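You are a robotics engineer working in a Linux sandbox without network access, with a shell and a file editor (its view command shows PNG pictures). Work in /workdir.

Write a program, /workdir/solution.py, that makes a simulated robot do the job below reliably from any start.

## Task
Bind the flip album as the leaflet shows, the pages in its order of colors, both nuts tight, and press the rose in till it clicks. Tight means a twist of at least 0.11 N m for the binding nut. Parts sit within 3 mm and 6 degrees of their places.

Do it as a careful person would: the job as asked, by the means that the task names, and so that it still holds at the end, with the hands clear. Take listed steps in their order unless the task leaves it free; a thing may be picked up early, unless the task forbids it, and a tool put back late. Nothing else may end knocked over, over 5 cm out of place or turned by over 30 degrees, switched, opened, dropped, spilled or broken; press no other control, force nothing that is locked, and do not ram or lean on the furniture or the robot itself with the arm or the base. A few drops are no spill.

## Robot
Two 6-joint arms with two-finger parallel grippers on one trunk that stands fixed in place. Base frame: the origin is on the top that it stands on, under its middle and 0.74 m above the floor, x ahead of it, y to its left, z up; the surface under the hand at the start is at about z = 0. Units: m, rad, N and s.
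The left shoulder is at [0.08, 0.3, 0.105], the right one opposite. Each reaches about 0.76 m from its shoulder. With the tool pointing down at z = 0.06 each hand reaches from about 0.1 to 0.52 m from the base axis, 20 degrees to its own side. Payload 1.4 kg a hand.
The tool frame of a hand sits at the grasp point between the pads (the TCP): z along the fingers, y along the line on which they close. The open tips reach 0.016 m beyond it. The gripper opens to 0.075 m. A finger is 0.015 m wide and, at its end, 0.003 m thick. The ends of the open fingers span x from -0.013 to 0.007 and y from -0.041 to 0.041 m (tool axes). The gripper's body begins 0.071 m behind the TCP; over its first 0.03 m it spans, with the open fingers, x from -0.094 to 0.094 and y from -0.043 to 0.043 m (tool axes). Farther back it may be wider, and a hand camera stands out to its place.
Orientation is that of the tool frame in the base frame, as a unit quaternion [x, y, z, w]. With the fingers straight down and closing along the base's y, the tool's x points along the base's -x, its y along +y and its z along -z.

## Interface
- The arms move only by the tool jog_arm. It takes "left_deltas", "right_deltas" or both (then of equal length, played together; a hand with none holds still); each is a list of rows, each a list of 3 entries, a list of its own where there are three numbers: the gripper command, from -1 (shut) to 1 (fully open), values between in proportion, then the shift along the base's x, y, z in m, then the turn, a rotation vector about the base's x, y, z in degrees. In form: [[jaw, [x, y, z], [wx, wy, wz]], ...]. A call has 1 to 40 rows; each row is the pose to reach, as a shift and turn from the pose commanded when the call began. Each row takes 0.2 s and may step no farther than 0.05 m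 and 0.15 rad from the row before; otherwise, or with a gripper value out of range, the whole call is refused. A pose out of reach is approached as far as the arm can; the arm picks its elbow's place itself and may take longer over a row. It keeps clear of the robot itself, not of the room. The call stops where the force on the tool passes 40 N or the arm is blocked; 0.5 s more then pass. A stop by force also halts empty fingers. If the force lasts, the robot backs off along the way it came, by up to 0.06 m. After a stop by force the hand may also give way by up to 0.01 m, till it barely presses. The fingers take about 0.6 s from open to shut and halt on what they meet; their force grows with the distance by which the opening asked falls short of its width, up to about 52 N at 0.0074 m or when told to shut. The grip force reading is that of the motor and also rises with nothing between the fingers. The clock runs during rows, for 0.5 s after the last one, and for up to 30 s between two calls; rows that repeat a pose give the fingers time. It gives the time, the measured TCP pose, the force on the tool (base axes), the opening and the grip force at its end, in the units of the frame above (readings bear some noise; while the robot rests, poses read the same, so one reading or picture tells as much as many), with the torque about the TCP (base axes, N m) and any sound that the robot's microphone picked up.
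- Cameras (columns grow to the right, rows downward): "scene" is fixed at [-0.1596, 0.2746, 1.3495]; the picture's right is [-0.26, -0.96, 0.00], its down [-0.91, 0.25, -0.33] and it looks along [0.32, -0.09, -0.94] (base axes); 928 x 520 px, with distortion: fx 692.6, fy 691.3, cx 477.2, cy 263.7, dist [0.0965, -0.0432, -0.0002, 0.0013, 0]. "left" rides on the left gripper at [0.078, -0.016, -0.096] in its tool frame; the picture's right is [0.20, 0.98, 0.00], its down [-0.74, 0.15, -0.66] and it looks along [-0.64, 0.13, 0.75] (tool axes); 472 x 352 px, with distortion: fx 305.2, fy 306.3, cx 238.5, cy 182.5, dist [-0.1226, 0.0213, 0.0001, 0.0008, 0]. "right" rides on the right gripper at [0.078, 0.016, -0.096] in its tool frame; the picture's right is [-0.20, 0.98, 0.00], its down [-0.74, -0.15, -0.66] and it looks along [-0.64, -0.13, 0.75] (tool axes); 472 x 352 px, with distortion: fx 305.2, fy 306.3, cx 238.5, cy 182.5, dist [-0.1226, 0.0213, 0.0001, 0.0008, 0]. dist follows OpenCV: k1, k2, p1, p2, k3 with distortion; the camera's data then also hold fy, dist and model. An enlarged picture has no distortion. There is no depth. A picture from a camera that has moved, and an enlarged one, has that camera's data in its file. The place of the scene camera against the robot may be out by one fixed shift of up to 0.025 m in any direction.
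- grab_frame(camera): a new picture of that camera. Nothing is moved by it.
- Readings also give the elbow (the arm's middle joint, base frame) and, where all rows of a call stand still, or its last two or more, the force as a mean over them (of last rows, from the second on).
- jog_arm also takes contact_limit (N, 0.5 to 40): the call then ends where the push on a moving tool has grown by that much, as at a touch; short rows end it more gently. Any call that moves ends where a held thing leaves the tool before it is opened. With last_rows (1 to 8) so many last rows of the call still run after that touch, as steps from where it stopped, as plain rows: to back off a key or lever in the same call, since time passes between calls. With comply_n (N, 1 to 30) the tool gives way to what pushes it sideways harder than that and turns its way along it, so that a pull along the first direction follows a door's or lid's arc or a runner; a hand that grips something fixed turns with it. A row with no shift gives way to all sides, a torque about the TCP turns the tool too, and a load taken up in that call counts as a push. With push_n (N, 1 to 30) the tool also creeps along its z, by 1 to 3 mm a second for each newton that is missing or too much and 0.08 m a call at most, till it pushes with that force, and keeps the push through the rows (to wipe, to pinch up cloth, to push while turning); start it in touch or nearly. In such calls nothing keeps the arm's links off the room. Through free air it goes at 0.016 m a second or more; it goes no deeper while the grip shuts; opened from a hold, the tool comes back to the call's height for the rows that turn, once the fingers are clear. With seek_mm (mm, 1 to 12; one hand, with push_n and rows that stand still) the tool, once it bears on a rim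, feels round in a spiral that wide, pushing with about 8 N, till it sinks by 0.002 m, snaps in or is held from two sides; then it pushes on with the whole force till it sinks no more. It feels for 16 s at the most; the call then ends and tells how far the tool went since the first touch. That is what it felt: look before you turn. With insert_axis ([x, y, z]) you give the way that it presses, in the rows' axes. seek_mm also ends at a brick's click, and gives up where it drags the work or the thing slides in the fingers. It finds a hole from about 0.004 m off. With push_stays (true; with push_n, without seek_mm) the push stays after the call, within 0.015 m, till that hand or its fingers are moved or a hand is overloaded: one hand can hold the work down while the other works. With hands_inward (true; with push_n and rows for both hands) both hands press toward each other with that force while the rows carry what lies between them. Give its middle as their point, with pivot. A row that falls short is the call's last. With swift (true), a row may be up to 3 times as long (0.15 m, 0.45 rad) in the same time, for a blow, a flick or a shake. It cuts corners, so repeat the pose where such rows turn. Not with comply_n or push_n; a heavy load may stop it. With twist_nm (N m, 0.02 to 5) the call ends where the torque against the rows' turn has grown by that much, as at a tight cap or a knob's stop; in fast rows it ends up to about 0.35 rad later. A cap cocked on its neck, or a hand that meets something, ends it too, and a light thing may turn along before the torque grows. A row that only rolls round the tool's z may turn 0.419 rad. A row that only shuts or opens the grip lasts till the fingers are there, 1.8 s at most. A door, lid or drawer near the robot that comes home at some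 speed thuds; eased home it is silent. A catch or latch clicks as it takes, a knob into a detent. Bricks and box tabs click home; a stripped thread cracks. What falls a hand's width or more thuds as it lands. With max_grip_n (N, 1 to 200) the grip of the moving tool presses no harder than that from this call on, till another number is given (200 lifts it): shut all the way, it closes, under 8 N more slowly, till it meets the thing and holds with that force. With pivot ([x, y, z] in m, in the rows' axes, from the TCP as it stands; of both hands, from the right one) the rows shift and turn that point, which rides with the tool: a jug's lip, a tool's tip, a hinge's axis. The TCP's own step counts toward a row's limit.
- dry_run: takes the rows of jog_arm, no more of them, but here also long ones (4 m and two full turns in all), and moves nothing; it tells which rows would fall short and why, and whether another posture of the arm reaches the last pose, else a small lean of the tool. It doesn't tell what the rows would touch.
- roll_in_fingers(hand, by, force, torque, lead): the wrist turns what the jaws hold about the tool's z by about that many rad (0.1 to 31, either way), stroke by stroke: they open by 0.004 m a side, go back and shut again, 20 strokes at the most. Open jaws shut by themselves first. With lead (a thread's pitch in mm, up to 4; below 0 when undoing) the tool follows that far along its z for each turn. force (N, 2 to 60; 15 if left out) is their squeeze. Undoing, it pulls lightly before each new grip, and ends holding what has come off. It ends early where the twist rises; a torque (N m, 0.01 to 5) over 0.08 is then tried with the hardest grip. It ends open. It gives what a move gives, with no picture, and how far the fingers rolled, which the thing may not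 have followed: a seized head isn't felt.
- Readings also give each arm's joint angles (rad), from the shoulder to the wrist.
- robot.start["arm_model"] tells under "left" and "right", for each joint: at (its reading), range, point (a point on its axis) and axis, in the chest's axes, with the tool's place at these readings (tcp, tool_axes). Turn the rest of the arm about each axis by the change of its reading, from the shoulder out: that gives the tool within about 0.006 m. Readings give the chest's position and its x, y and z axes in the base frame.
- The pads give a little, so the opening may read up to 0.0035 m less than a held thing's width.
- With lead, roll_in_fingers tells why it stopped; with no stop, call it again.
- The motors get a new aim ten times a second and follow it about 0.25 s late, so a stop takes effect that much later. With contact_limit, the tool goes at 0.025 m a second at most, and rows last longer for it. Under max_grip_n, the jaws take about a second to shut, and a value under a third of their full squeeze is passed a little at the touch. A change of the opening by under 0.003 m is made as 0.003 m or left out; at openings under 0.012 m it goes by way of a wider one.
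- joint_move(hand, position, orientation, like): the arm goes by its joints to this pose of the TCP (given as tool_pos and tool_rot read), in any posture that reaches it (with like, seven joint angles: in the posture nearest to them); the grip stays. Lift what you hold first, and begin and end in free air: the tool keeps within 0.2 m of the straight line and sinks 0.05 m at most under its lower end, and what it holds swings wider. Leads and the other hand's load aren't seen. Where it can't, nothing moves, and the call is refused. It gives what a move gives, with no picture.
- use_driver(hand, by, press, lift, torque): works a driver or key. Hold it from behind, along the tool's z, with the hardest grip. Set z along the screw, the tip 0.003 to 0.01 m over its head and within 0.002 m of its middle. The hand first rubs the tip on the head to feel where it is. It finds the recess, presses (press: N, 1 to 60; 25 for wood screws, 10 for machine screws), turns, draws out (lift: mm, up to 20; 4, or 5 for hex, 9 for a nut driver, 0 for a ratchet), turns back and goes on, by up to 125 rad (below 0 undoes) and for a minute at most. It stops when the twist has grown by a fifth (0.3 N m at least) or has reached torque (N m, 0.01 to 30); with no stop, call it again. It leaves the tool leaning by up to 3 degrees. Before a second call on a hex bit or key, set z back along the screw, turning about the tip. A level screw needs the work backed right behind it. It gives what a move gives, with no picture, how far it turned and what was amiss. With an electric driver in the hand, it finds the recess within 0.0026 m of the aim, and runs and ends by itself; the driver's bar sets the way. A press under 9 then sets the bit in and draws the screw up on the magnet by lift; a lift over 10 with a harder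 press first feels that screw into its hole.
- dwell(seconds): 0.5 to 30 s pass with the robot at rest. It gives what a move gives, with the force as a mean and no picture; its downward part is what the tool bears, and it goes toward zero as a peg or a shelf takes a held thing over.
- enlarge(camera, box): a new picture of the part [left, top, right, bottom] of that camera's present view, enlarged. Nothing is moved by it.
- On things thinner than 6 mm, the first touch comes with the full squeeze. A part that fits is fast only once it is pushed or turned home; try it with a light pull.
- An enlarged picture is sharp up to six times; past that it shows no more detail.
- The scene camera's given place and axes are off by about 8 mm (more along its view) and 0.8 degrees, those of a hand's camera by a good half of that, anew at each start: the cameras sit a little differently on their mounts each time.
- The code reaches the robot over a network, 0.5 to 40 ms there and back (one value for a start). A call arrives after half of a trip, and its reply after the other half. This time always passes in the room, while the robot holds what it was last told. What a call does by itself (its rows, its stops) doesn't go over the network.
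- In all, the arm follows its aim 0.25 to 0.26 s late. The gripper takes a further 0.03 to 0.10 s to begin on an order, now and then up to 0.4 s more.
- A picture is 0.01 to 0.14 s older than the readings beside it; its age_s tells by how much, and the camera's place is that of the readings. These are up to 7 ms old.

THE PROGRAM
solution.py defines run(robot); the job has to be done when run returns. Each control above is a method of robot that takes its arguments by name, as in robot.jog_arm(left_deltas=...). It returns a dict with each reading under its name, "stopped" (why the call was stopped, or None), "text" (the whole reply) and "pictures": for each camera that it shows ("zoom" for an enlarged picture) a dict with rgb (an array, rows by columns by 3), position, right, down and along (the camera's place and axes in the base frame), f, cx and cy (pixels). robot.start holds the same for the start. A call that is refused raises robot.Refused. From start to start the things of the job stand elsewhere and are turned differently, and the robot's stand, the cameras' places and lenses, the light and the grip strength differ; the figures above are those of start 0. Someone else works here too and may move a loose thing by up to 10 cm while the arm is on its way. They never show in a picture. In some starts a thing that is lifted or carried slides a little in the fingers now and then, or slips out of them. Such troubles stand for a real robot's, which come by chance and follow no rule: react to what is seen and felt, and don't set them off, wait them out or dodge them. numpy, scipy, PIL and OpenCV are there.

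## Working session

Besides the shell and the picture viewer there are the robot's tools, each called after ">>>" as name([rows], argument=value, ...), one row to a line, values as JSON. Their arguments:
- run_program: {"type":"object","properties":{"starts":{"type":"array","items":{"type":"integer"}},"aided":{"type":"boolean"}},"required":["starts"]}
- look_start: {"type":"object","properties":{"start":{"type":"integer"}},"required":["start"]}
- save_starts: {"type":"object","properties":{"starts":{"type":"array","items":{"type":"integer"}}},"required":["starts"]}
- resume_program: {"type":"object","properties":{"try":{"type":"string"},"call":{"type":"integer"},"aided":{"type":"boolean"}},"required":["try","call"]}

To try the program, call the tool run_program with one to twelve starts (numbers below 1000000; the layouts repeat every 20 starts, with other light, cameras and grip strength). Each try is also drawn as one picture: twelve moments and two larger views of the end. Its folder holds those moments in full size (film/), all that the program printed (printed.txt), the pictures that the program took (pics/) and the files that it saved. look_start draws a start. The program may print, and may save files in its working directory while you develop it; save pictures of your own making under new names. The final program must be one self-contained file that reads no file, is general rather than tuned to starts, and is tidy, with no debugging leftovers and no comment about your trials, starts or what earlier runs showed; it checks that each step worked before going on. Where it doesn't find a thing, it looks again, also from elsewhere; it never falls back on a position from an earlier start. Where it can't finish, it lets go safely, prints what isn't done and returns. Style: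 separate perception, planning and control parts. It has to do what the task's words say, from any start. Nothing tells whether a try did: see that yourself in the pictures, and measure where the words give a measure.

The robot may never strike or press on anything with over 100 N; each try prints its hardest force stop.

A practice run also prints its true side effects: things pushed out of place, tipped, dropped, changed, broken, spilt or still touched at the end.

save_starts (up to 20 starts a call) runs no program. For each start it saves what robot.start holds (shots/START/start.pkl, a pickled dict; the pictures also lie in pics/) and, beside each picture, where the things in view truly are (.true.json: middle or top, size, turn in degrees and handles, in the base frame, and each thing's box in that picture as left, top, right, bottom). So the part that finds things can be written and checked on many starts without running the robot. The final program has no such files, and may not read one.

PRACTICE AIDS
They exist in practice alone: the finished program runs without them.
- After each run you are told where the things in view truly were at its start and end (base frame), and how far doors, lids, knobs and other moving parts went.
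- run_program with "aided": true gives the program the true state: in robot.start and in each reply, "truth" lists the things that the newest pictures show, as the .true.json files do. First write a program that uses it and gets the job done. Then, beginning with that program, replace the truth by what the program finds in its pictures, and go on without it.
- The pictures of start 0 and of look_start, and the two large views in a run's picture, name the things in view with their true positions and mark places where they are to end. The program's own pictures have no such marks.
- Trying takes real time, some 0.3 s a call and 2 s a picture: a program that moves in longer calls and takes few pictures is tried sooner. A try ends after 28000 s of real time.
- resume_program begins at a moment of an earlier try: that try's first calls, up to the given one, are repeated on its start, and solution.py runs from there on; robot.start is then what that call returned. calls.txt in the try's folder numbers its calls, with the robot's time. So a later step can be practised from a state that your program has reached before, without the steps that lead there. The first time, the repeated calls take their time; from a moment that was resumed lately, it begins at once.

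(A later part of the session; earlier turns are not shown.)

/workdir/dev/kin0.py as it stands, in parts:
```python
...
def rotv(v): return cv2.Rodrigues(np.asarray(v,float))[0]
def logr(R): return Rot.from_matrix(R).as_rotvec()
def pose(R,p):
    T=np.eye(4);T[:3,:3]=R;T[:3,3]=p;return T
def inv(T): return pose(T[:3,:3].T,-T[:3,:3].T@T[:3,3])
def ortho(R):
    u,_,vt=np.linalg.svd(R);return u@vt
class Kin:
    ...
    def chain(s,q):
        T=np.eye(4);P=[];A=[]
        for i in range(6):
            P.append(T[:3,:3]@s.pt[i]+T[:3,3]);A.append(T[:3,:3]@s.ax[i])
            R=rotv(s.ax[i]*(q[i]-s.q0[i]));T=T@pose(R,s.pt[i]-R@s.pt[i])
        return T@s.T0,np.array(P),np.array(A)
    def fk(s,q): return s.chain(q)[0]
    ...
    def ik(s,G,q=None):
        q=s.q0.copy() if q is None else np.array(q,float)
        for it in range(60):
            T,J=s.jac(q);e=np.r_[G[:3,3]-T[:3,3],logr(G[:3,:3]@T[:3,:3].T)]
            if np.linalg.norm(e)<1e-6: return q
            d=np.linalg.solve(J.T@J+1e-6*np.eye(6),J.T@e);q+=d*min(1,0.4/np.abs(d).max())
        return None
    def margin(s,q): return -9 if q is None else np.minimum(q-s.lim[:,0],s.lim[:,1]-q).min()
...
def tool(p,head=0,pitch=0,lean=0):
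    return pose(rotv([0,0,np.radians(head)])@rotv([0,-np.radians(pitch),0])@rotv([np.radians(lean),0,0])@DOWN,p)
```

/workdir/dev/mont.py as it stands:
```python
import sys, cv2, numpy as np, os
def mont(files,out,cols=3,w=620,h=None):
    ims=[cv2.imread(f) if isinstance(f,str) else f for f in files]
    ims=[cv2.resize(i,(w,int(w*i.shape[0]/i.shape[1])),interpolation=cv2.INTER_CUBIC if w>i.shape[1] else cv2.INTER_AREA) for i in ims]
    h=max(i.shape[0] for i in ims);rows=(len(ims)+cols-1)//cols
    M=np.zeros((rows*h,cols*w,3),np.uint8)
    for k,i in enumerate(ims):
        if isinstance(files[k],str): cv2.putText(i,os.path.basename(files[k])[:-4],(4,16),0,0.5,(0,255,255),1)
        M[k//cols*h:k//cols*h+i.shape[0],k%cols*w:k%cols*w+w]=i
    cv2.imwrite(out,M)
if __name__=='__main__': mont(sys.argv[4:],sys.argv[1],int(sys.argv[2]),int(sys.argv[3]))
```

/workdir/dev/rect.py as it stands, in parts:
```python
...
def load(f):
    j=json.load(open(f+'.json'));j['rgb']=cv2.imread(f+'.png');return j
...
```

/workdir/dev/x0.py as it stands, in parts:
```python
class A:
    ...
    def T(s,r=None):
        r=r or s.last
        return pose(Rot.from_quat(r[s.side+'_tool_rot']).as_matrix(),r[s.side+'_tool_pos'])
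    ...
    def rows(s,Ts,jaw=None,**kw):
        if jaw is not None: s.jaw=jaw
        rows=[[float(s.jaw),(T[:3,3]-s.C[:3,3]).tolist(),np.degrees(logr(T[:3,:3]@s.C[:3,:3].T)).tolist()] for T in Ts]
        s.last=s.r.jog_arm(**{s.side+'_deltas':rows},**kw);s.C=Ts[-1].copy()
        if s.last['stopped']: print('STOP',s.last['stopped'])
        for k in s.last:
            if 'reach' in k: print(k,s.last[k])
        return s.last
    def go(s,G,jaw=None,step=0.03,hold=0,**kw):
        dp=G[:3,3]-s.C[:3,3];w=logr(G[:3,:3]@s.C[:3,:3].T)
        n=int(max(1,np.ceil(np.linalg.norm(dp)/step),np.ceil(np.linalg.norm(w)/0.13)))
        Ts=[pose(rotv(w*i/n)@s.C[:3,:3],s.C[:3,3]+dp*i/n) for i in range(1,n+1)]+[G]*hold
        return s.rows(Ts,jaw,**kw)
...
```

View /workdir/v/a.png

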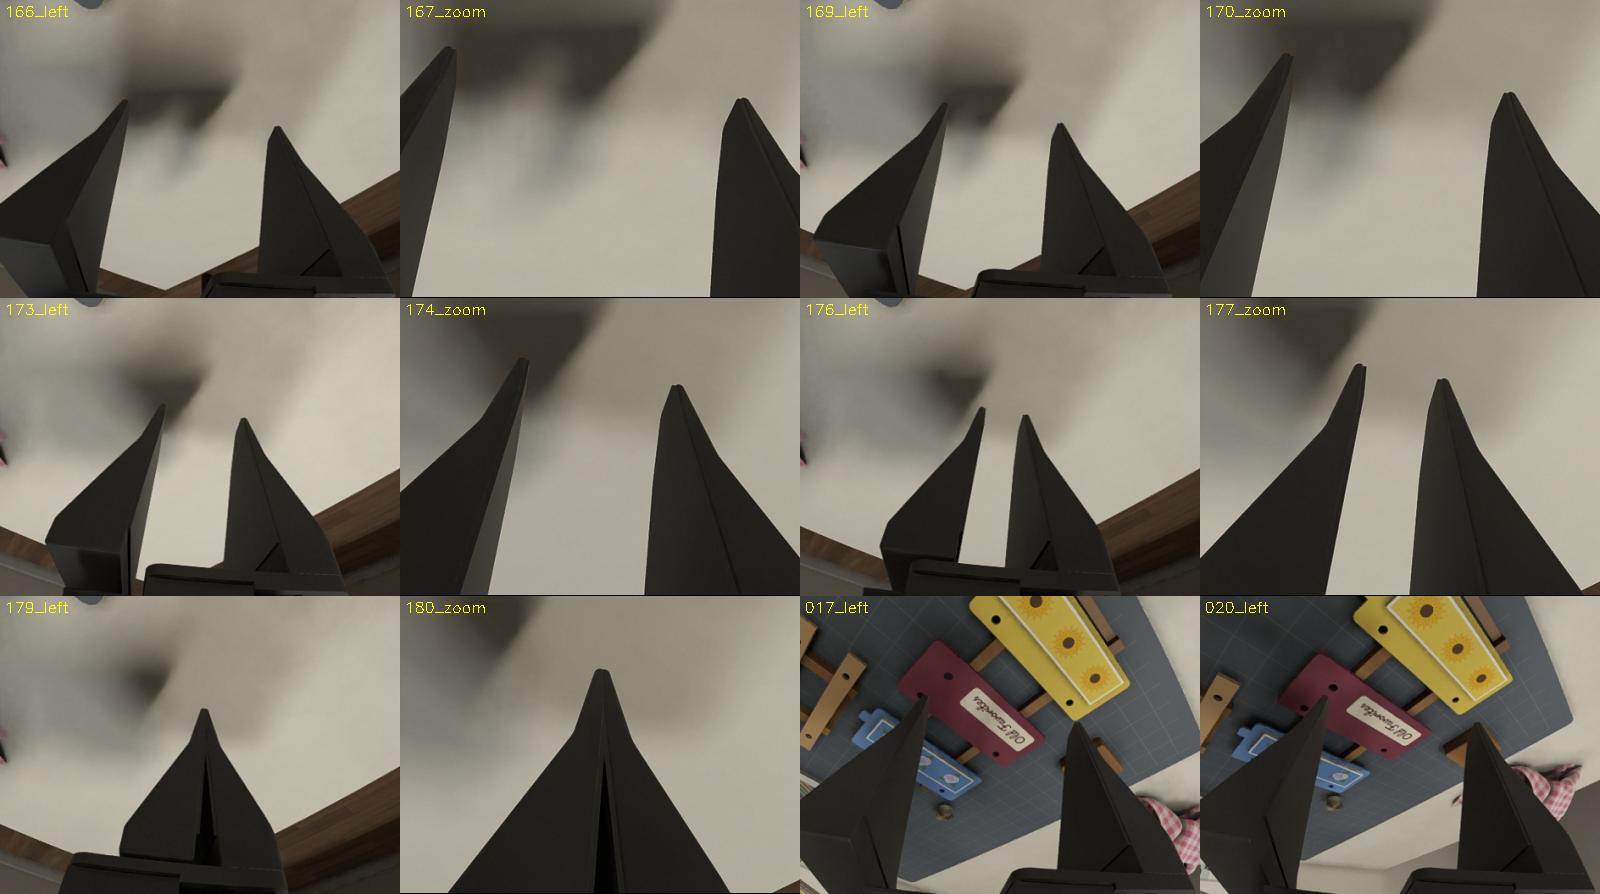

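```bash
cd /workdir; cat > dev/fit0.py <<'E'
import numpy as np, cv2
from kin0 import *
class View:
    def __init__(s,p):
        s.rgb=p['rgb'];s.img=p['rgb'].astype(np.float32)
        s.T=pose(ortho(np.array([p['right'],p['down'],p['along']]).T),p['position'])
        s.f=np.array([p['f'],p.get('fy',p['f'])]);s.c=np.array([p['cx'],p['cy']],float);s.k=np.array(p.get('dist',np.zeros(5)),float)
        s.h,s.w=s.rgb.shape[:2]
    def px(s,X):
        z=np.maximum(X[...,2],1e-3);x=X[...,0]/z;y=X[...,1]/z;r=x*x+y*y;k=s.k;r=np.minimum(r,1.6)
        g=1+r*(k[0]+r*(k[1]+r*k[4]))
        return np.stack([x*g+2*k[2]*x*y+k[3]*(r+2*x*x),y*g+k[2]*(r+2*y*y)+2*k[3]*x*y],-1)*s.f+s.c
    def sample(s,uv):
        sh=uv.shape[:-1];m=uv.reshape(sh[0],-1,2).astype(np.float32)
        return cv2.remap(s.img,m[...,0],m[...,1],cv2.INTER_LINEAR,borderMode=cv2.BORDER_REPLICATE).reshape(*sh,3)
def ap(T,P): return P@T[:3,:3].T+T[:3,3]
def seg(a,b,z,inw,grp,drop=0,step=3.):
    a=np.array(a,float);b=np.array(b,float);n=max(2,int(np.linalg.norm(b-a)/step));t=(np.arange(n)+.5)/n
    return np.c_[a+(b-a)*t[:,None],np.full(n,z),np.tile(inw,(n,1)),np.full(n,grp),np.full(n,drop)]
def box(u0,u1,v0,v1,z,grp,drop=0,r=0,sg=1,step=3.):
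    return np.vstack([seg((u0+r,v0),(u1-r,v0),z,(0,sg),grp,drop,step),seg((u0+r,v1),(u1-r,v1),z,(0,-sg),grp,drop,step),seg((u0,v0+r),(u0,v1-r),z,(sg,0),grp,drop,step),seg((u1,v0+r),(u1,v1-r),z,(-sg,0),grp,drop,step)])
def ring(u,v,r,z,grp,n=16):
    a=np.arange(n)*2*np.pi/n;d=np.c_[np.cos(a),np.sin(a)]
    return np.c_[d*r+[u,v],np.full(n,z),d,np.full(n,grp),np.zeros(n)]
TAB=dict(pink=16,yellow=7.25,green=-1.5,blue=-10.25,purple=-19)
def model(name):
    if name=='spacer':
        E=[box(-65,65,-8,8,4,0,4,1.5),ring(-45,0,3.2,4,1),ring(45,0,3.2,4,1)]
    elif name=='front':
        E=[box(-65,65,-28,28,4,0,4,5),ring(-45,20,3.2,4,1),ring(45,20,3.2,4,1),ring(40,-10,3.2,4,1),box(-57.5,19,-20,2,4,2,0,3,-1)]
    else:
        o=box(-65,65,-28,28,3,0,3,5);o=o[~((o[:,0]>64.9)&(np.abs(o[:,1]-TAB[name])<7.5))]
        z=3 if name=='purple' else 7
        E=[o,ring(-45,20,3.2,3,1),ring(45,20,3.2,3,1),box(-54.4,54.4,-20.4,8.4,z,2,0,2)]
    return np.vstack(E)
def measure(V,X,E,R):
    P=E[:,:3]*1e-3;N=np.c_[E[:,3:5],np.zeros(len(E))];Tn=np.c_[-E[:,4],E[:,3],np.zeros(len(E))]
    Pc=ap(X,P);p=V.px(Pc);t=V.px(ap(X,P+Tn*1e-4))-p;t/=np.linalg.norm(t,axis=1)[:,None]
    n=np.c_[-t[:,1],t[:,0]];n*=-np.sign(((V.px(ap(X,P+N*1e-4))-p)*n).sum(1))[:,None]
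    ok=(p[:,0]>4)&(p[:,0]<V.w-5)&(p[:,1]>4)&(p[:,1]<V.h-5)
    side=((V.px(ap(X,P-np.c_[0*N[:,:2],E[:,6]*1e-3]))-p)*n).sum(1)
    S=np.arange(-R-3,R+3.01,.5)
    prof=V.sample(p[:,None,None]+S[None,:,None,None]*n[:,None,None]+np.array([-1,0,1])[None,None,:,None]*t[:,None,None]).mean(2)
    if ok.sum()<10: return None
    col=np.median(V.sample((p-n*(R/2+2.5))[ok&(E[:,5]<2)][:,None])[:,0],0) if (ok&(E[:,5]<2)).sum()>3 else prof[ok,0].mean(0)
    g=np.linalg.norm(prof[:,2:]-prof[:,:-2],axis=2)[:,5:-5];ins=prof[:,2:-10];S=S[6:-6]
    L=np.log(ins+12)-np.log(col+12);m=L.mean(2)
    like=np.exp(-(((L-m[...,None])**2).sum(2)/0.2**2+(m/0.5)**2))
    sc=np.minimum(g,40)*like*np.exp(-.5*(S/R)**2)+1e-3*g*like
    k=sc.argmax(1);i=np.arange(len(k))
    gg=np.linalg.norm(prof[:,2:]-prof[:,:-2],axis=2);k=k+5
    for _ in range(2): k=np.clip(k+(np.stack([gg[i,k-1],gg[i,k],gg[i,k+1]],1).argmax(1)-1),3,gg.shape[1]-4)
    w=gg[i[:,None],k[:,None]+np.arange(-3,4)];w=np.maximum(w-0.5*w[:,3:4],0)
    d=(k-5)*.5-R+(w@np.arange(-3,4)*.5)/(w.sum(1)+1e-6)
    ok&=sc.max(1)>3
    return dict(P=P,p=p,n=n,d=d,ok=ok,w=np.where(side>0.7,0.3,1.0)*ok,grp=E[:,5],side=side)
def fit(V,items,X,Rs=(8,5,3,2,2)):
    for R in Rs:
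        ms=[]
        for E,W in items:
            m=measure(V,X@W,E,R)
            if m is not None: m['P']=ap(W,m['P']);m['E']=E;ms.append(m)
        if not ms: return None,None
        M={k:np.concatenate([m[k] for m in ms]) for k in ms[0]};M['item']=np.concatenate([[i]*len(m['d']) for i,m in enumerate(ms)])
        tgt=M['p']+M['n']*M['d'][:,None]
        for c in (R*1.0,R*.6,R*.4,R*.4):
            Pc=ap(X,M['P']);p=V.px(Pc);r=((tgt-p)*M['n']).sum(1)
            G=np.stack([((V.px(Pc+1e-5*np.eye(3)[a])-p)*M['n']).sum(1)/1e-5 for a in range(3)],1)
            c0=Pc[M['ok']].mean(0);J=np.c_[G,np.cross(Pc-c0,G)];w=M['w']/(1+(r/c)**2)**2
            H=J.T@(J*w[:,None]);dx=np.linalg.solve(H+np.diag([1e3]*3+[30]*3),J.T@(w*r))
            Rr=rotv(dx[3:]);X=pose(Rr,c0+dx[:3]-Rr@c0)@X
        M['r']=((tgt-V.px(ap(X,M['P'])))*M['n']).sum(1);M['tgt']=tgt
    return X,M
def draw(V,M,z=2):
    im=cv2.resize(V.rgb[...,::-1].copy(),None,fx=z,fy=z,interpolation=cv2.INTER_CUBIC)
    for p,r,ok in zip(M['tgt'],M['r'],M['ok']):
        if ok: cv2.circle(im,tuple(((p+.5)*z-.5).round().astype(int)),1,(0,255,0) if abs(r)<.7 else (0,0,255),-1)
    return im
E
cat > dev/cal1.py <<'E'
import sys; sys.path.insert(0,'dev')
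from fit0 import *
from mont import mont
np.set_printoptions(suppress=True,linewidth=200,precision=3)
def layout(th):
    pg=sorted([t for t in th if t['name']=='album page'],key=lambda t:t['centre'][1]);sp=[t for t in th if t['name']=='spacer strip'];fc=[t for t in th if t['name']=='front cover'][0]
    r=sorted(pg[:3],key=lambda t:t['centre'][0]);l=sorted(pg[3:],key=lambda t:t['centre'][0])
    A=[];B=[];names=[]
    for n,t,b in [('purple',r[0],(-.086,-.374)),('pink',r[1],(0,-.374)),('green',r[2],(.086,-.374)),('yellow',l[0],(-.086,-.004)),('blue',l[1],(.086,-.004)),('front',fc,(0,0))]+[('spacer',t,(.095,-.099-.043*i)) for i,t in enumerate(sorted(sp,key=lambda t:-t['centre'][1]))]:
        A.append(complex(*t['centre'][:2]));B.append(complex(*b));names.append(n)
    A=np.array(A);B=np.array(B);z=((A-A.mean())*np.conj(B-B.mean())).sum();z/=abs(z);C=(B-B.mean())*z+A.mean();yaw=np.angle(z)
    out=[]
    for n,c in zip(names,C):
        W=pose(rotv([0,0,yaw+(0 if n=='spacer' else -np.pi/2)]),[c.real,c.imag,0.015])
        if n in TAB: W=W@pose(np.eye(3),[-.004,0,0])
        out.append((n,W))
    return out
def coarse(V,items,X0):
    best=None
    for a in (0,-.04,.04,-.08,.08):
      for b in (0,-.04,.04,-.08,.08):
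        X,M=fit(V,items,pose(rotv([a,b,0]),[0,0,0])@X0,(10,6,3))
        if X is None: continue
        s=(M['ok']&(np.abs(M['r'])<.7)).sum()
        if best is None or s>best[0]: best=(s,X)
        if s>0.85*M['ok'].sum() and s>150: return X
    return best[1]
if __name__=='__main__':
  for run in sys.argv[1:]:
    D=pickle.load(open(run+'/out.pkl','rb'));lay=layout(D['start']['truth']);items=[(model(n),W) for n,W in lay]
    ims=[];res=[];corr=np.eye(4)
    for o in D['out']:
        if o['tag'] not in('cal','hys'): continue
        V=View(o['pic']);X=coarse(V,items,inv(V.T@corr));X,M=fit(V,items,X,(3,2,2))
        C=inv(X);good=M['ok']&(np.abs(M['r'])<.7)
        if good.sum()>.7*M['ok'].sum(): corr=inv(V.T)@C
        q=np.array(o['last']['left_joint angles'])[Kin.IDX]
        print(o['tag'],q,'dp',((C[:3,3]-V.T[:3,3])*1e3).round(1),'dr',np.degrees(logr(C[:3,:3]@V.T[:3,:3].T)).round(2),good.sum(),M['ok'].sum(),M['r'][good].std().round(2)) if run==sys.argv[1] else None
        ims.append(draw(V,M));res.append(dict(tag=o['tag'],q=q,C=C,read=V.T,last=o['last'],cmd=o['C'],M=M,frac=good.sum()/M['ok'].sum(),n=good.sum()))
    pickle.dump(dict(res=res,start=D['start']),open(run+'/res.pkl','wb'))
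    mont(ims[2::12][:4],'v/a.png',2,800)
E
time python3 dev/cal1.py runs/006_start1 runs/006_start12 runs/006_start16
```

```text
cal [-0.22  -0.045  1.878  1.316  1.569  1.517] dp [-8.  -4.2 -1.6] dr [ 3.29  0.44 -4.06] 431 557 0.31
cal [-0.173  0.023  1.787  1.353  1.644  1.576] dp [-7.  -2.3 -0.2] dr [ 3.13  0.45 -3.74] 447 572 0.3
cal [-0.014 -0.333  2.15   1.107  1.737  1.695] dp [-7. -2. -1.] dr [ 3.92  0.19 -2.79] 468 575 0.28
cal [-0.337 -0.059  1.96   1.239  1.578  0.885] dp [-6.2 -0.8 -1.3] dr [ 3.24  0.58 -3.94] 365 477 0.35
cal [-0.129 -0.063  1.937  1.314  1.646  1.094] dp [-5.4  0.5 -0.6] dr [ 3.08 -0.11 -3.88] 488 581 0.29
cal [-0.11  -0.056  1.929  1.279  1.784  1.121] dp [-5.5  0.4  1. ] dr [ 3.06  0.48 -3.76] 407 520 0.32
cal [-0.192  0.016  1.868  1.269  1.58   0.422] dp [-2.2  0.3  0.7] dr [ 3.45  0.06 -3.96] 543 611 0.28
cal [ 0.024 -0.026  1.962  1.223  1.834  0.651] dp [-1.2  1.3  2.5] dr [ 3.13  0.15 -3.65] 469 551 0.29
cal [-0.258 -0.042  1.951  1.199  1.51   0.353] dp [-2.3  0.5  0.2] dr [ 3.56  0.21 -3.76] 558 632 0.28
cal [-0.12   0.003  1.826  1.312  1.564 -0.108] dp [2.  0.3 4.2] dr [ 3.18 -0.29 -3.56] 603 735 0.29
cal [-0.361 -0.045  1.974  1.162  1.309 -0.367] dp [1.4 0.9 3.9] dr [ 3.54  0.19 -3.59] 651 788 0.27
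cal [-0.328 -0.089  2.047  1.131  1.393 -0.333] dp [1.6 1.4 4.3] dr [ 3.27  0.16 -3.41] 608 783 0.29
cal [-0.082 -0.052  1.976  1.213  1.56  -0.681] dp [ 5.  -2.6  7.8] dr [ 3.05 -0.35 -3.53] 784 984 0.27
cal [-0.216 -0.072  2.016  1.133  1.398 -0.826] dp [ 4.7 -1.9  8.3] dr [ 3.4  -0.04 -3.67] 791 1027 0.29
cal [ 0.033 -0.138  2.054  1.133  1.787 -0.597] dp [ 4.8 -3.7  9.3] dr [ 3.17  0.15 -3.25] 718 913 0.3
cal [-0.119 -0.112  2.002  1.248  1.578 -1.339] dp [5.6 8.  2. ] dr [-0.77 -1.26 -5.43] 505 1228 0.38
cal [-0.045 -0.218  2.107  1.126  1.616 -1.272] dp [ 3.9 -7.1 11.3] dr [ 3.43 -0.08 -3.19] 971 1211 0.26
cal [-0.339  0.162  1.695  1.482  1.405 -1.6  ] dp [ 8.3 -5.6 10. ] dr [ 2.71 -0.21 -4.45] 1281 1608 0.28
cal [-0.227 -0.049  1.852  1.346  1.566 -1.871] dp [  4.2 -11.3  12.1] dr [ 3.41  0.64 -3.54] 606 1019 0.33
cal [-0.358 -0.239  2.072  1.21   1.321 -1.986] dp [ 2.  -7.7 11.4] dr [ 3.49  0.43 -3.42] 1125 1505 0.33
cal [-0.243 -0.367  2.244  1.089  1.381 -1.871] dp [ 1.1 -7.2 11.5] dr [ 3.5   0.08 -2.88] 925 1292 0.33
cal [ 0.663 -0.045  1.892  1.293  1.562 -1.606] dp [ -0.2 -13.   15.5] dr [ 3.03 -2.84 -3.14] 375 550 0.34
cal [ 0.902 -0.232  2.238  1.007  1.82  -1.405] dp [ -2.2 -13.7  12. ] dr [ 2.87 -3.19 -2.74] 317 412 0.29
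cal [ 0.539 -0.075  2.     1.208  1.382 -1.724] dp [  2.4 -11.7  13.7] dr [ 2.78 -2.88 -3.7 ] 381 484 0.27
cal [ 0.658 -0.031  1.955  1.218  1.56  -0.911] dp [ 6.2 -9.5  9.9] dr [ 2.44 -2.65 -3.64] 698 877 0.29
cal [ 0.604 -0.063  1.979  1.141  1.497 -0.963] dp [ 5.  -9.7 10.9] dr [ 2.97 -2.77 -3.49] 685 848 0.28
cal [ 0.777 -0.251  2.159  1.044  1.7   -0.805] dp [ 4.4 -8.8 10.4] dr [ 2.92 -2.91 -2.92] 803 953 0.28
cal [ 0.618  0.07   1.829  1.237  1.578 -0.182] dp [ 7.6 -5.3  6.1] dr [ 2.68 -2.47 -3.93] 712 836 0.29
cal [ 0.592 -0.016  1.848  1.201  1.511 -0.19 ] dp [ 5.7 -4.   4.8] dr [ 2.97 -2.97 -3.49] 810 1005 0.26
cal [ 0.75   0.304  1.627  1.424  1.646 -0.035] dp [ 8.4 -5.9  3.7] dr [ 1.72 -2.35 -4.24] 618 816 0.29
cal [0.48  0.117 1.845 1.19  1.576 0.464] dp [ 3.  -0.8  0.3] dr [ 3.18 -2.29 -4.05] 716 834 0.26
cal [0.749 0.274 1.571 1.487 1.723 0.761] dp [ 5.  -0.8  0.4] dr [ 2.03 -2.32 -4.24] 1075 1301 0.26
cal [0.819 0.12  1.784 1.302 1.801 0.84 ] dp [ 3.9 -0.3  0.9] dr [ 2.64 -2.56 -3.88] 1032 1257 0.25
cal [ 0.504 -0.023  1.84   1.321  1.581  1.279] dp [-3.2 -0.  -2.7] dr [ 3.37 -2.46 -3.98] 794 926 0.26
cal [0.41  0.278 1.574 1.442 1.429 1.176] dp [-2.2 -1.6 -3. ] dr [ 2.89 -2.37 -4.43] 625 788 0.27
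cal [0.723 0.017 1.857 1.295 1.731 1.51 ] dp [-0.9  0.5 -1.1] dr [ 3.02 -2.44 -3.72] 796 997 0.27
cal [0.913 0.515 1.14  1.48  1.576 1.447] dp [-0.3  0.9 -2.7] dr [ 2.33 -3.77 -3.5 ] 870 1155 0.27
cal [0.923 0.356 1.466 1.169 1.595 1.445] dp [ 2.8 -1.8 -4.3] dr [ 3.1  -3.4  -2.83] 707 1177 0.3
cal [0.707 0.4   1.396 1.197 1.295 1.276] dp [-2.3 -2.3 -5.7] dr [ 2.93 -3.87 -3.17] 707 934 0.3
cal [0.873 0.63  1.077 1.431 1.566 0.712] dp [ 4.3 -1.9 -1. ] dr [ 2.22 -3.31 -3.57] 654 804 0.27
cal [0.977 0.508 1.176 1.384 1.642 0.799] dp [ 4.3 -1.8 -1.2] dr [ 2.42 -3.53 -3.45] 725 901 0.25
cal [0.965 0.374 1.396 1.297 1.642 0.787] dp [ 4.3 -2.7 -1. ] dr [ 2.55 -3.33 -3.58] 711 948 0.29
cal [0.925 0.576 1.068 1.489 1.578 0.056] dp [ 5.2 -6.2  3.4] dr [ 1.96 -3.51 -3.91] 632 794 0.28
cal [1.058 0.389 1.456 1.138 1.744 0.185] dp [ 8.  -5.   4.1] dr [ 2.5  -3.43 -3.08] 471 725 0.31
cal [ 0.84   0.506  1.267  1.253  1.433 -0.031] dp [ 5.1 -5.5  3.4] dr [ 2.36 -3.8  -3.52] 498 610 0.32
cal [ 0.976  0.606  1.171  1.361  1.56  -0.583] dp [  6.4 -10.3   8.5] dr [ 1.87 -3.16 -3.64] 384 554 0.32
cal [ 1.063  0.422  1.347  1.311  1.81  -0.524] dp [  4.8 -11.   10.4] dr [ 2.55 -2.93 -3.53] 477 647 0.3
cal [ 0.867  0.339  1.44   1.251  1.463 -0.695] dp [ 5.4 -9.9  9.6] dr [ 2.46 -3.52 -3.54] 491 650 0.3
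cal [ 0.995  0.569  1.213  1.351  1.566 -1.262] dp [  7.8 -17.3  13.3] dr [ 3.04 -2.14 -4.07] 200 478 0.35
cal [ 0.885  0.379  1.403  1.246  1.426 -1.365] dp [  2.  -12.9  13.5] dr [ 2.52 -3.5  -3.57] 397 525 0.34
cal [ 1.108  0.492  1.311  1.328  1.831 -1.173] dp [  0.4 -14.9  12.3] dr [ 2.3  -2.8  -3.55] 407 538 0.31
cal [-0.075 -0.288  2.208  1.223  1.58  -1.648] dp [ 6.4 -4.   8.8] dr [ 1.61 -0.16 -4.41] 445 890 0.36
hys [-0.077 -0.291  2.215  1.206  1.58  -1.651] dp [ 5.9 -3.9  8.9] dr [ 1.63 -0.29 -4.34] 453 925 0.36
hys [-0.079 -0.305  2.239  1.218  1.58  -1.655] dp [ 4.1 -5.4  9. ] dr [ 1.99 -0.6  -3.91] 470 810 0.38
hys [-0.084 -0.3    2.234  1.215  1.58  -1.655] dp [ 4.4 -4.8  9.1] dr [ 2.02 -0.48 -3.89] 453 835 0.36
hys [-0.072 -0.3    2.234  1.213  1.58  -1.644] dp [ 7.4 -2.3  8.3] dr [ 1.2  -0.09 -4.76] 404 853 0.36
hys [-0.075 -0.3    2.217  1.218  1.58  -1.648] dp [ 7.3 -4.4 10.2] dr [ 1.83  0.28 -4.17] 474 886 0.37
hys [-0.075 -0.297  2.234  1.21   1.58  -1.648] dp [ 5.  -4.7  8.5] dr [ 1.81 -0.62 -4.28] 458 830 0.36
hys [-0.073 -0.297  2.232  1.211  1.58  -1.648] dp [ 5.2 -6.9 10. ] dr [ 2.39 -0.36 -4.07] 486 839 0.37
hys [-0.089 -0.297  2.218  1.22   1.564 -1.656] dp [ 5.8 -2.3  8.5] dr [ 1.49 -0.2  -4.37] 458 889 0.35
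hys [-0.08  -0.288  2.211  1.223  1.569 -1.649] dp [ 5.4 -3.4  8.7] dr [ 1.57 -0.32 -4.11] 447 889 0.36
hys [-0.082 -0.302  2.232  1.211  1.567 -1.651] dp [ 5.9 -2.9  8.8] dr [ 1.58 -0.28 -4.21] 436 855 0.34
hys [-0.082 -0.291  2.22   1.21   1.567 -1.651] dp [ 5.2 -4.9  9.2] dr [ 1.93 -0.34 -4.07] 480 890 0.35
hys [-0.08  -0.302  2.224  1.215  1.569 -1.651] dp [ 5.  -5.2  9.6] dr [ 2.14 -0.26 -3.91] 472 894 0.35
real	4m39.793s
user	4m39.246s
sys	0m0.303s
```

View /workdir/v/a.png

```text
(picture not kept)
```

```bash
cd /workdir; cat > dev/cal2.py <<'E'
import sys; sys.path.insert(0,'dev')
from fit0 import *
from scipy.optimize import least_squares
np.set_printoptions(suppress=True,linewidth=200,precision=2)
def se3(x): return pose(rotv(x[3:]),x[:3])
X0=pose(ortho(np.array([[.2025,.9793,0],[-.7388,.1528,-.6565],[-.643,.133,.7543]]).T),[.0783,-.0162,-.096])
for run in sys.argv[1:]:
    D=pickle.load(open(run+'/res.pkl','rb'));K=Kin(D['start'],'left')
    R=[r for r in D['res'] if r['frac']>.68 and r['n']>300 and r['tag']=='cal']
    for r in R:
        l=r['last'];r['T']=pose(Rot.from_quat(l['left_tool_rot']).as_matrix(),l['left_tool_pos'])
        r['F']=K.fk(r['q']);r['qq']=K.ik(r['T'],r['q'])
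        T,P,A=K.chain(r['qq']);com=[(P[2]+P[1])/2,(P[3]+P[2])/2,P[3],P[4],(P[5]+T[:3,3])/2];m=[1.4,1.0,.4,.4,.7]
        r['tau']=np.array([sum(mm*np.cross(c-P[j],[0,0,-9.8])@A[j] for c,mm in list(zip(com,m))[max(j-1,0):]) for j in range(6)])
    print(run,len(R),'fk-read',np.std([(r['F'][:3,3]-r['T'][:3,3])*1e3 for r in R],0),np.mean([(r['F'][:3,3]-r['T'][:3,3])*1e3 for r in R],0))
    for mode in ('off','off+base','off+base+flex','tool+base','tool+base+off+flex+scale'):
        def f(x):
            out=[]
            for r in R:
                dq=np.zeros(6)
                if 'off' in mode: dq=dq+x[:6]
                if 'flex' in mode: dq=dq+x[18:24]*r['tau']
                if 'scale' in mode: dq=dq+x[24:30]*(r['qq']-K.q0)
                C=K.fk(r['qq']+dq)@se3(x[6:12])@X0
                if 'base' in mode: C=se3(x[12:18])@C
                c=ap(r['C'],np.array([0,-.05,.19]));c2=ap(C,np.array([0,-.05,.19]))
                out+=[(c2-c)*1e3,np.degrees(logr(C[:3,:3]@r['C'][:3,:3].T))*2]
            return np.r_[np.concatenate(out),x[:6]*2,x[6:9]*30,x[9:12]*20,x[12:15]*30,x[15:18]*10,x[18:]*5]
        s=least_squares(f,np.zeros(30),loss='soft_l1');e=s.fun[:len(R)*6].reshape(-1,6)
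        print(' ',mode,'rms',np.sqrt((e**2).mean(0))/[1,1,1,2,2,2],'\n     off',np.degrees(s.x[:6]),'eye',s.x[6:9]*1e3,np.degrees(s.x[9:12]),'base',s.x[12:15]*1e3,np.degrees(s.x[15:18]),'flex',np.degrees(s.x[18:24]) if 'flex' in mode else '',s.x[24:]*100 if 'scale' in mode else '')
E
time python3 dev/cal2.py runs/006_start1 runs/006_start12 runs/006_start16; python3 - <<'E'
import pickle
D=pickle.load(open('/workdir/runs/006_start16/out.pkl','rb'))
print([(o['last']['left_opening'],o['last']['left_grip_force']) for o in D['out'] if o['tag']=='fing'])
E
```

```text
runs/006_start1 46 fk-read [0.27 0.25 0.26] [0.11 0.07 0.09]
  off rms [3.65 2.26 0.62 0.41 0.31 0.19] 
     off [ 1.63 -0.02  1.01 -1.41  3.36 -2.06] eye [-5.43 -1.45 -9.54] [-0.1  -0.06  0.03] base [0. 0. 0.] [0. 0. 0.] flex  
  off+base rms [0.68 0.48 0.45 0.21 0.19 0.17] 
     off [ 0.28  0.3  -0.6   0.65  3.54 -3.17] eye [-4.68 -1.79 -6.11] [ 0.11 -0.18  0.04] base [-0.26 -8.08 -5.55] [-0.21 -0.78 -0.21] flex  
  off+base+flex rms [0.47 0.45 0.41 0.14 0.16 0.17] 
     off [ 0.37 -0.05 -0.44  0.14  3.57 -3.1 ] eye [-3.98 -1.77 -0.84] [0.06 0.02 0.04] base [-0.31 -8.19  1.52] [-0.29 -0.72 -0.22] flex [0.   0.04 0.04 1.2  1.43 1.1 ] 
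  tool+base rms [2.5  2.04 3.14 1.6  1.76 0.4 ] 
     off [0. 0. 0. 0. 0. 0.] eye [-5.7  -0.78 -5.44] [-1.48  0.28  5.48] base [10.41 -6.23 -9.7 ] [ 0.64 -1.58  1.77] flex  
  tool+base+off+flex+scale rms [0.44 0.45 0.41 0.14 0.16 0.17] 
     off [ 0.37 -1.02 -0.4   0.46  3.57 -3.12] eye [-4.13 -1.78 -1.24] [ 0.04 -0.01  0.04] base [-0.39 -8.28 -0.59] [-0.29 -0.7  -0.21] flex [ 0.    0.15 -0.03  0.93  1.18  0.79] [-0.04 -1.65 -0.19 -0.96 -0.09 -0.07]
runs/006_start12 41 fk-read [0.26 0.2  0.25] [-0.18  0.08 -0.19]
  off rms [1.75 5.08 1.62 0.49 0.31 0.16] 
     off [-0.14  1.37 -2.16  2.61  1.97 -1.39] eye [-8.57  1.67  3.35] [-0.19  0.04  0.  ] base [0. 0. 0.] [0. 0. 0.] flex  
  off+base rms [0.66 0.61 0.44 0.18 0.22 0.16] 
     off [-0.4   0.51  0.88  1.57  2.15 -0.58] eye [-7.58  2.38 -3.85] [-0.04 -0.05 -0.01] base [ 6.72 -1.68 -2.07] [-0.17 -0.85 -1.07] flex  
  off+base+flex rms [0.48 0.46 0.38 0.12 0.17 0.16] 
     off [-0.34  0.1   0.4   1.18  2.21 -0.53] eye [-6.78  2.36  2.52] [-0.07  0.14 -0.01] base [ 6.6  -1.92  5.59] [-0.28 -0.75 -1.08] flex [0.   0.05 0.13 1.25 1.41 0.25] 
  tool+base rms [1.97 5.48 2.08 1.6  1.51 0.26] 
     off [0. 0. 0. 0. 0. 0.] eye [-6.13  2.28 -3.62] [-1.27  0.05  2.88] base [ 6.69 -0.58  0.4 ] [0.6  1.14 1.59] flex  
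  tool+base+off+flex+scale rms [0.45 0.44 0.38 0.12 0.17 0.15] 
     off [-0.41 -1.91  0.87  1.85  2.22 -0.57] eye [-7.23  2.29  1.98] [-0.09  0.02 -0.01] base [ 6.65 -2.2   2.  ] [-0.29 -0.73 -1.09] flex [ 0.    0.27 -0.06  0.73  0.47  0.48] [ 0.07 -3.28 -0.44 -1.88 -0.83 -0.07]
runs/006_start16 45 fk-read [0.27 0.22 0.21] [-0.15  0.11 -0.02]
  off rms [0.99 1.55 1.88 0.36 0.48 0.2 ] 
     off [ 0.61 -0.65  2.13 -2.55  0.65  1.06] eye [-5.5   1.45 -6.72] [-0.16 -0.39 -0.02] base [0. 0. 0.] [0. 0. 0.] flex  
  off+base rms [0.66 0.5  0.35 0.19 0.18 0.19] 
     off [ 0.3   0.68  0.01 -1.26  0.17  0.44] eye [-5.76  1.11 -1.56] [-0.12 -0.24 -0.01] base [-2.16 -0.1  -4.19] [ 0.16 -1.    0.33] flex  
  off+base+flex rms [0.56 0.44 0.25 0.12 0.15 0.19] 
     off [ 0.32  0.26  0.48 -1.58  0.22  0.46] eye [-5.15  1.15  3.14] [-0.16 -0.08 -0.01] base [-2.25 -0.29  1.55] [ 0.09 -0.9   0.32] flex [ 0.    0.04 -0.05  1.14  1.15  0.84] 
  tool+base rms [0.75 2.74 1.04 0.38 0.22 0.19] 
     off [0. 0. 0. 0. 0. 0.] eye [-6.65  0.99 -4.26] [-0.07 -0.32 -0.64] base [  1.04  -0.12 -13.17] [ 0.31 -1.48 -0.15] flex  
  tool+base+off+flex+scale rms [0.54 0.43 0.26 0.12 0.15 0.18] 
     off [ 0.39  0.52  0.08 -1.6   0.22  0.45] eye [-5.17  1.13  2.92] [-0.17 -0.08 -0.01] base [-2.56 -0.25  1.31] [ 0.09 -0.89  0.37] flex [-0.    0.02  0.02  0.98  1.13 -0.05] [-0.18  0.1  -0.18 -0.33  0.09 -0.11]
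[(0.0751, 0.0), (0.0561, 0.0), (0.0381, 0.1), (0.019, 0.1), (0.0, 45.0)]
real	0m33.027s
user	0m33.035s
sys	0m0.088s
```

```bash
cd /workdir; cat > dev/cal3.py <<'E'
import sys; sys.path.insert(0,'dev')
from fit0 import *
import fit0
from cal1 import layout
import collections
def model2(name):
    if name=='spacer':
        E=[box(-65,65,-8,8,4,0,4,1.5),ring(-45,0,3.2,4,1),ring(45,0,3.2,4,1)]
    elif name=='front':
        E=[box(-65,65,-28,28,4,0,4,5),ring(-45,20,3.2,4,1),ring(45,20,3.2,4,1),ring(40,-10,3.2,4,1),box(-57.5,19,-20,2,4,2,0,3,-1)]
    else:
        o=box(-65,65,-28,28,3,0,3,5);o=o[~((o[:,0]>64.9)&(np.abs(o[:,1]-TAB[name])<7.5))]
        z=3 if name=='purple' else 7
        E=[o,ring(-45,20,3.2,3,1),ring(45,20,3.2,3,1),box(-54.4,54.4,-21.4,8.4,z,2,0,2)]
    return np.vstack(E)
acc=collections.defaultdict(list)
for run in sys.argv[1:]:
    D=pickle.load(open(run+'/out.pkl','rb'));RR=pickle.load(open(run+'/res.pkl','rb'));lay=layout(D['start']['truth'])
    for o,r in zip(D['out'],RR['res']):
        if r['frac']<.68 or o['tag']!='cal': continue
        V=View(o['pic'])
        for n,W in lay:
            E=model2(n);X=inv(r['C'])@W
            m=measure(V,X,E,3)
            if m is None or m['ok'].mean()<.8: continue
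            X,M=fit(V,[(E[E[:,5]<2],np.eye(4))],X,(2,))
            m=measure(V,X,E,3)
            if m is None: continue
            N=np.c_[E[:,3:5],np.zeros(len(E))]
            a=((V.px(ap(X,m['P']-N*1e-3))-m['p'])*m['n']).sum(1);b=((V.px(ap(X,m['P']+[0,0,1e-3]))-m['p'])*m['n']).sum(1)
            for e,aa,bb,d,ok,sd in zip(E,a,b,m['d'],m['ok'],m['side']):
                if ok and aa>.9:
                    nn=n if n in('spacer','front','purple') else 'page'
                    acc[nn,int(e[5]),(int(e[3]),int(e[4])) if e[5]!=1 else (0,0),sd>.3].append((aa,bb,d))
from scipy.optimize import least_squares
for k,v in sorted(acc.items()):
    v=np.array(v);s=least_squares(lambda x:v[:,:2]@x-v[:,2],[0,0],loss='cauchy',f_scale=.3)
    print(k,len(v),'out mm %.2f  dz %.2f  mad %.2f'%(*s.x,np.median(np.abs(s.fun))))
E
time python3 dev/cal3.py runs/006_start1 runs/006_start12 runs/006_start16
```

```text
('front', 0, (-1, 0), np.False_) 352 out mm -0.07  dz 0.03  mad 0.11
('front', 0, (-1, 0), np.True_) 229 out mm -0.10  dz -0.25  mad 0.15
('front', 0, (0, -1), np.False_) 1784 out mm -0.02  dz -0.00  mad 0.09
('front', 0, (0, 1), np.False_) 362 out mm 0.01  dz -0.09  mad 0.09
('front', 0, (0, 1), np.True_) 1897 out mm 0.03  dz 0.00  mad 0.18
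('front', 0, (1, 0), np.False_) 388 out mm -0.02  dz 0.03  mad 0.11
('front', 0, (1, 0), np.True_) 112 out mm -0.04  dz -0.13  mad 0.12
('front', 1, (0, 0), np.False_) 2459 out mm 0.13  dz 0.06  mad 0.20
('front', 2, (-1, 0), np.False_) 193 out mm 0.32  dz 0.82  mad 0.07
('front', 2, (0, -1), np.False_) 1308 out mm -0.12  dz 0.73  mad 0.10
('front', 2, (0, 1), np.False_) 1305 out mm -0.16  dz 0.74  mad 0.06
('front', 2, (1, 0), np.False_) 285 out mm -0.08  dz 0.73  mad 0.12
('page', 0, (-1, 0), np.False_) 440 out mm -0.00  dz -0.01  mad 0.10
('page', 0, (-1, 0), np.True_) 132 out mm 0.05  dz -0.00  mad 0.10
('page', 0, (0, -1), np.False_) 2058 out mm 0.01  dz -0.01  mad 0.06
('page', 0, (0, -1), np.True_) 382 out mm -0.01  dz -0.08  mad 0.10
('page', 0, (0, 1), np.False_) 1044 out mm 0.03  dz -0.13  mad 0.12
('page', 0, (0, 1), np.True_) 1823 out mm 0.03  dz -0.07  mad 0.18
('page', 0, (1, 0), np.False_) 686 out mm 0.01  dz -0.03  mad 0.07
('page', 0, (1, 0), np.True_) 324 out mm -0.02  dz -0.19  mad 0.13
('page', 1, (0, 0), np.False_) 2285 out mm 0.37  dz -0.03  mad 0.17
('page', 2, (-1, 0), np.False_) 491 out mm 0.03  dz 0.72  mad 0.32
('page', 2, (0, -1), np.False_) 2361 out mm -2.20  dz 0.62  mad 0.37
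('page', 2, (0, 1), np.False_) 2555 out mm 0.54  dz 0.86  mad 0.19
('page', 2, (1, 0), np.False_) 652 out mm -0.14  dz 0.56  mad 0.33
('purple', 0, (-1, 0), np.False_) 75 out mm -0.02  dz 0.03  mad 0.06
('purple', 0, (0, -1), np.False_) 770 out mm 0.00  dz -0.01  mad 0.08
('purple', 0, (0, -1), np.True_) 99 out mm 0.01  dz -0.07  mad 0.10
('purple', 0, (0, 1), np.False_) 539 out mm 0.01  dz -0.01  mad 0.09
('purple', 0, (0, 1), np.True_) 228 out mm -0.03  dz -0.33  mad 0.12
('purple', 0, (1, 0), np.False_) 94 out mm -0.00  dz 0.03  mad 0.05
('purple', 0, (1, 0), np.True_) 133 out mm -0.01  dz -0.19  mad 0.11
('purple', 1, (0, 0), np.False_) 490 out mm 0.34  dz -0.07  mad 0.14
('purple', 2, (-1, 0), np.False_) 58 out mm 0.02  dz 0.24  mad 0.10
('purple', 2, (0, -1), np.False_) 778 out mm -2.22  dz 0.39  mad 0.19
('purple', 2, (0, 1), np.False_) 762 out mm 0.63  dz 0.63  mad 0.16
('purple', 2, (1, 0), np.False_) 121 out mm -0.15  dz 0.50  mad 0.10
('spacer', 0, (0, -1), np.False_) 1991 out mm 0.01  dz 0.02  mad 0.07
('spacer', 0, (0, -1), np.True_) 961 out mm 0.01  dz -0.18  mad 0.14
('spacer', 0, (0, 1), np.False_) 1316 out mm 0.01  dz 0.00  mad 0.08
('spacer', 0, (0, 1), np.True_) 1613 out mm 0.01  dz -0.12  mad 0.09
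('spacer', 0, (1, 0), np.True_) 261 out mm 0.36  dz 0.28  mad 0.18
('spacer', 1, (0, 0), np.False_) 1531 out mm 0.32  dz -0.01  mad 0.14
real	0m3.814s
user	0m3.766s
sys	0m0.236s
```

```bash
cd /workdir; cat > dev/e4.py <<'E'
import pickle
def run(robot):
    L=A(robot,'left');R=A(robot,'right')
    out=[]
    def rec(r,cam,tag,arm):
        out.append(dict(tag=tag,pic=r['pictures'][cam],last={k:v for k,v in arm.last.items() if k!='pictures'},C=arm.C.copy()))
    def goj(arm,T):
        q=arm.K.ik(T,arm.q());q0=arm.K.ik(arm.C,arm.q());n=int(np.abs(q-q0).max()/0.08)+2
        assert arm.K.margin(q)>0.02,q
        Ts=[arm.K.fk(q0+(q-q0)*i/n) for i in range(1,n+1)]
        for k in range(0,n,38): arm.rows(Ts[k:k+38])
    def zoom(arm,P,half,tag):
        r=robot.grab_frame(camera=arm.side);rec(r,arm.side,tag,arm);p=r['pictures'][arm.side]
        d=np.array(P)-p['position'];u=p['cx']+p['f']*(d@p['right'])/(d@p['along']);v=p['cy']+p['f']*(d@p['down'])/(d@p['along'])
        rec(robot.enlarge(camera=arm.side,box=[int(u-half),int(v-half*.75),int(u+half),int(v+half*.75)]),'zoom',tag+'z',arm)
    L.go(tool([0.33,0.3,0.13]))
    goj(L,tool([0.262,0.189,0.09],0,0));L.go(tool([0.262,0.189,0.075],0,0))
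    zoom(L,[0.262+.012+.036,0.189-.016+.027,0.052],45,'post')
    L.go(tool([0.262,0.189,0.11],0,0));L.go(tool([0.32,0.33,0.11],0,0));L.go(tool([0.35,0.32,0.05],0,0))
    zoom(L,[0.345,0.312,0.019],55,'hole')
    L.go(tool([0.35,0.35,0.1],0,0));L.go(tool([0.44,0.43,0.08],0,10));L.go(tool([0.445,0.43,0.04],0,15))
    zoom(L,[0.48,0.43,0.016],45,'rose')
    R.go(tool([0.35,-0.25,0.1],0,0));R.go(tool([0.325,-0.19,0.04],0,15))
    zoom(R,[0.354,-0.193,0.015],45,'nut')
    p=robot.start['pictures']['scene']
    for P in ([0.48,0.43,0.016],[0.283,-0.182,0.015],[0.262+.012-.036,0.189-.016-.027,0.04]):
        d=np.array(P)-p['position'];u=p['cx']+p['f']*(d@p['right'])/(d@p['along']);v=p['cy']+p['f']*(d@p['down'])/(d@p['along'])
        L.go(tool([0.33,0.3,0.13]))
        rec(robot.enlarge(camera='scene',box=[int(u-75),int(v-42),int(u+75),int(v+42)]),'zoom','scene',L)
    pickle.dump(dict(out=out,start={k:v for k,v in robot.start.items()}),open('out.pkl','wb'))
E
cat dev/kin0.py dev/x0.py dev/e4.py > solution.py
```

```text
(no output)
```

>>> run_program(starts=[16])

```text
start 16: the program ran to its end; ended at 17 s after 25 calls; force stops 0; side effects: none; picture: runs/007_start16/film.png
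truly, at the start (base frame, m): back cover middle [0.262, 0.189, 0.033], turned -143.0 degrees; spacer strip middle [0.435, 0.256, 0.017], turned 0.0 degrees; album page middle [0.34, -0.019, 0.019], turned -90.0 degrees; spacer strip middle [0.435, 0.213, 0.017], turned 0.0 degrees; album page middle [0.254, 0.351, 0.019], turned -90.0 degrees; spacer strip middle [0.435, 0.17, 0.017], turned 0.0 degrees; album page middle [0.426, -0.019, 0.019], turned -90.0 degrees; spacer strip middle [0.435, 0.127, 0.017], turned 0.0 degrees; album page middle [0.426, 0.351, 0.019], turned -90.0 degrees; spacer strip middle [0.435, 0.084, 0.017], turned 0.0 degrees; album page middle [0.254, -0.019, 0.017], turned -90.0 degrees; front cover middle [0.34, 0.355, 0.017], turned -90.0 degrees; binding nut middle [0.283, -0.182, 0.015], turned -130.0 degrees; binding nut middle [0.354, -0.193, 0.015], turned 125.0 degrees; paper rose middle [0.48, 0.43, 0.016], turned 75.0 degrees; page rest middle [0.34, 0.355, 0.011], turned -90.0 degrees
truly, at the end (base frame, m): back cover middle [0.262, 0.189, 0.033], turned -143.0 degrees; spacer strip middle [0.435, 0.256, 0.017], turned 0.0 degrees; album page middle [0.34, -0.019, 0.019], turned -90.0 degrees; spacer strip middle [0.435, 0.213, 0.017], turned 0.0 degrees; album page middle [0.254, 0.351, 0.019], turned -90.0 degrees; spacer strip middle [0.435, 0.17, 0.017], turned 0.0 degrees; album page middle [0.426, -0.019, 0.019], turned -90.0 degrees; spacer strip middle [0.435, 0.127, 0.017], turned 0.0 degrees; album page middle [0.426, 0.351, 0.019], turned -90.0 degrees; spacer strip middle [0.435, 0.084, 0.017], turned 0.0 degrees; album page middle [0.254, -0.019, 0.017], turned -90.0 degrees; front cover middle [0.34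, 0.355, 0.017], turned -90.0 degrees; binding nut middle [0.283, -0.182, 0.015], turned -130.0 degrees; binding nut middle [0.354, -0.193, 0.015], turned 125.0 degrees; paper rose middle [0.48, 0.43, 0.016], turned 75.0 degrees; page rest middle [0.34, 0.355, 0.011], turned -90.0 degrees
```

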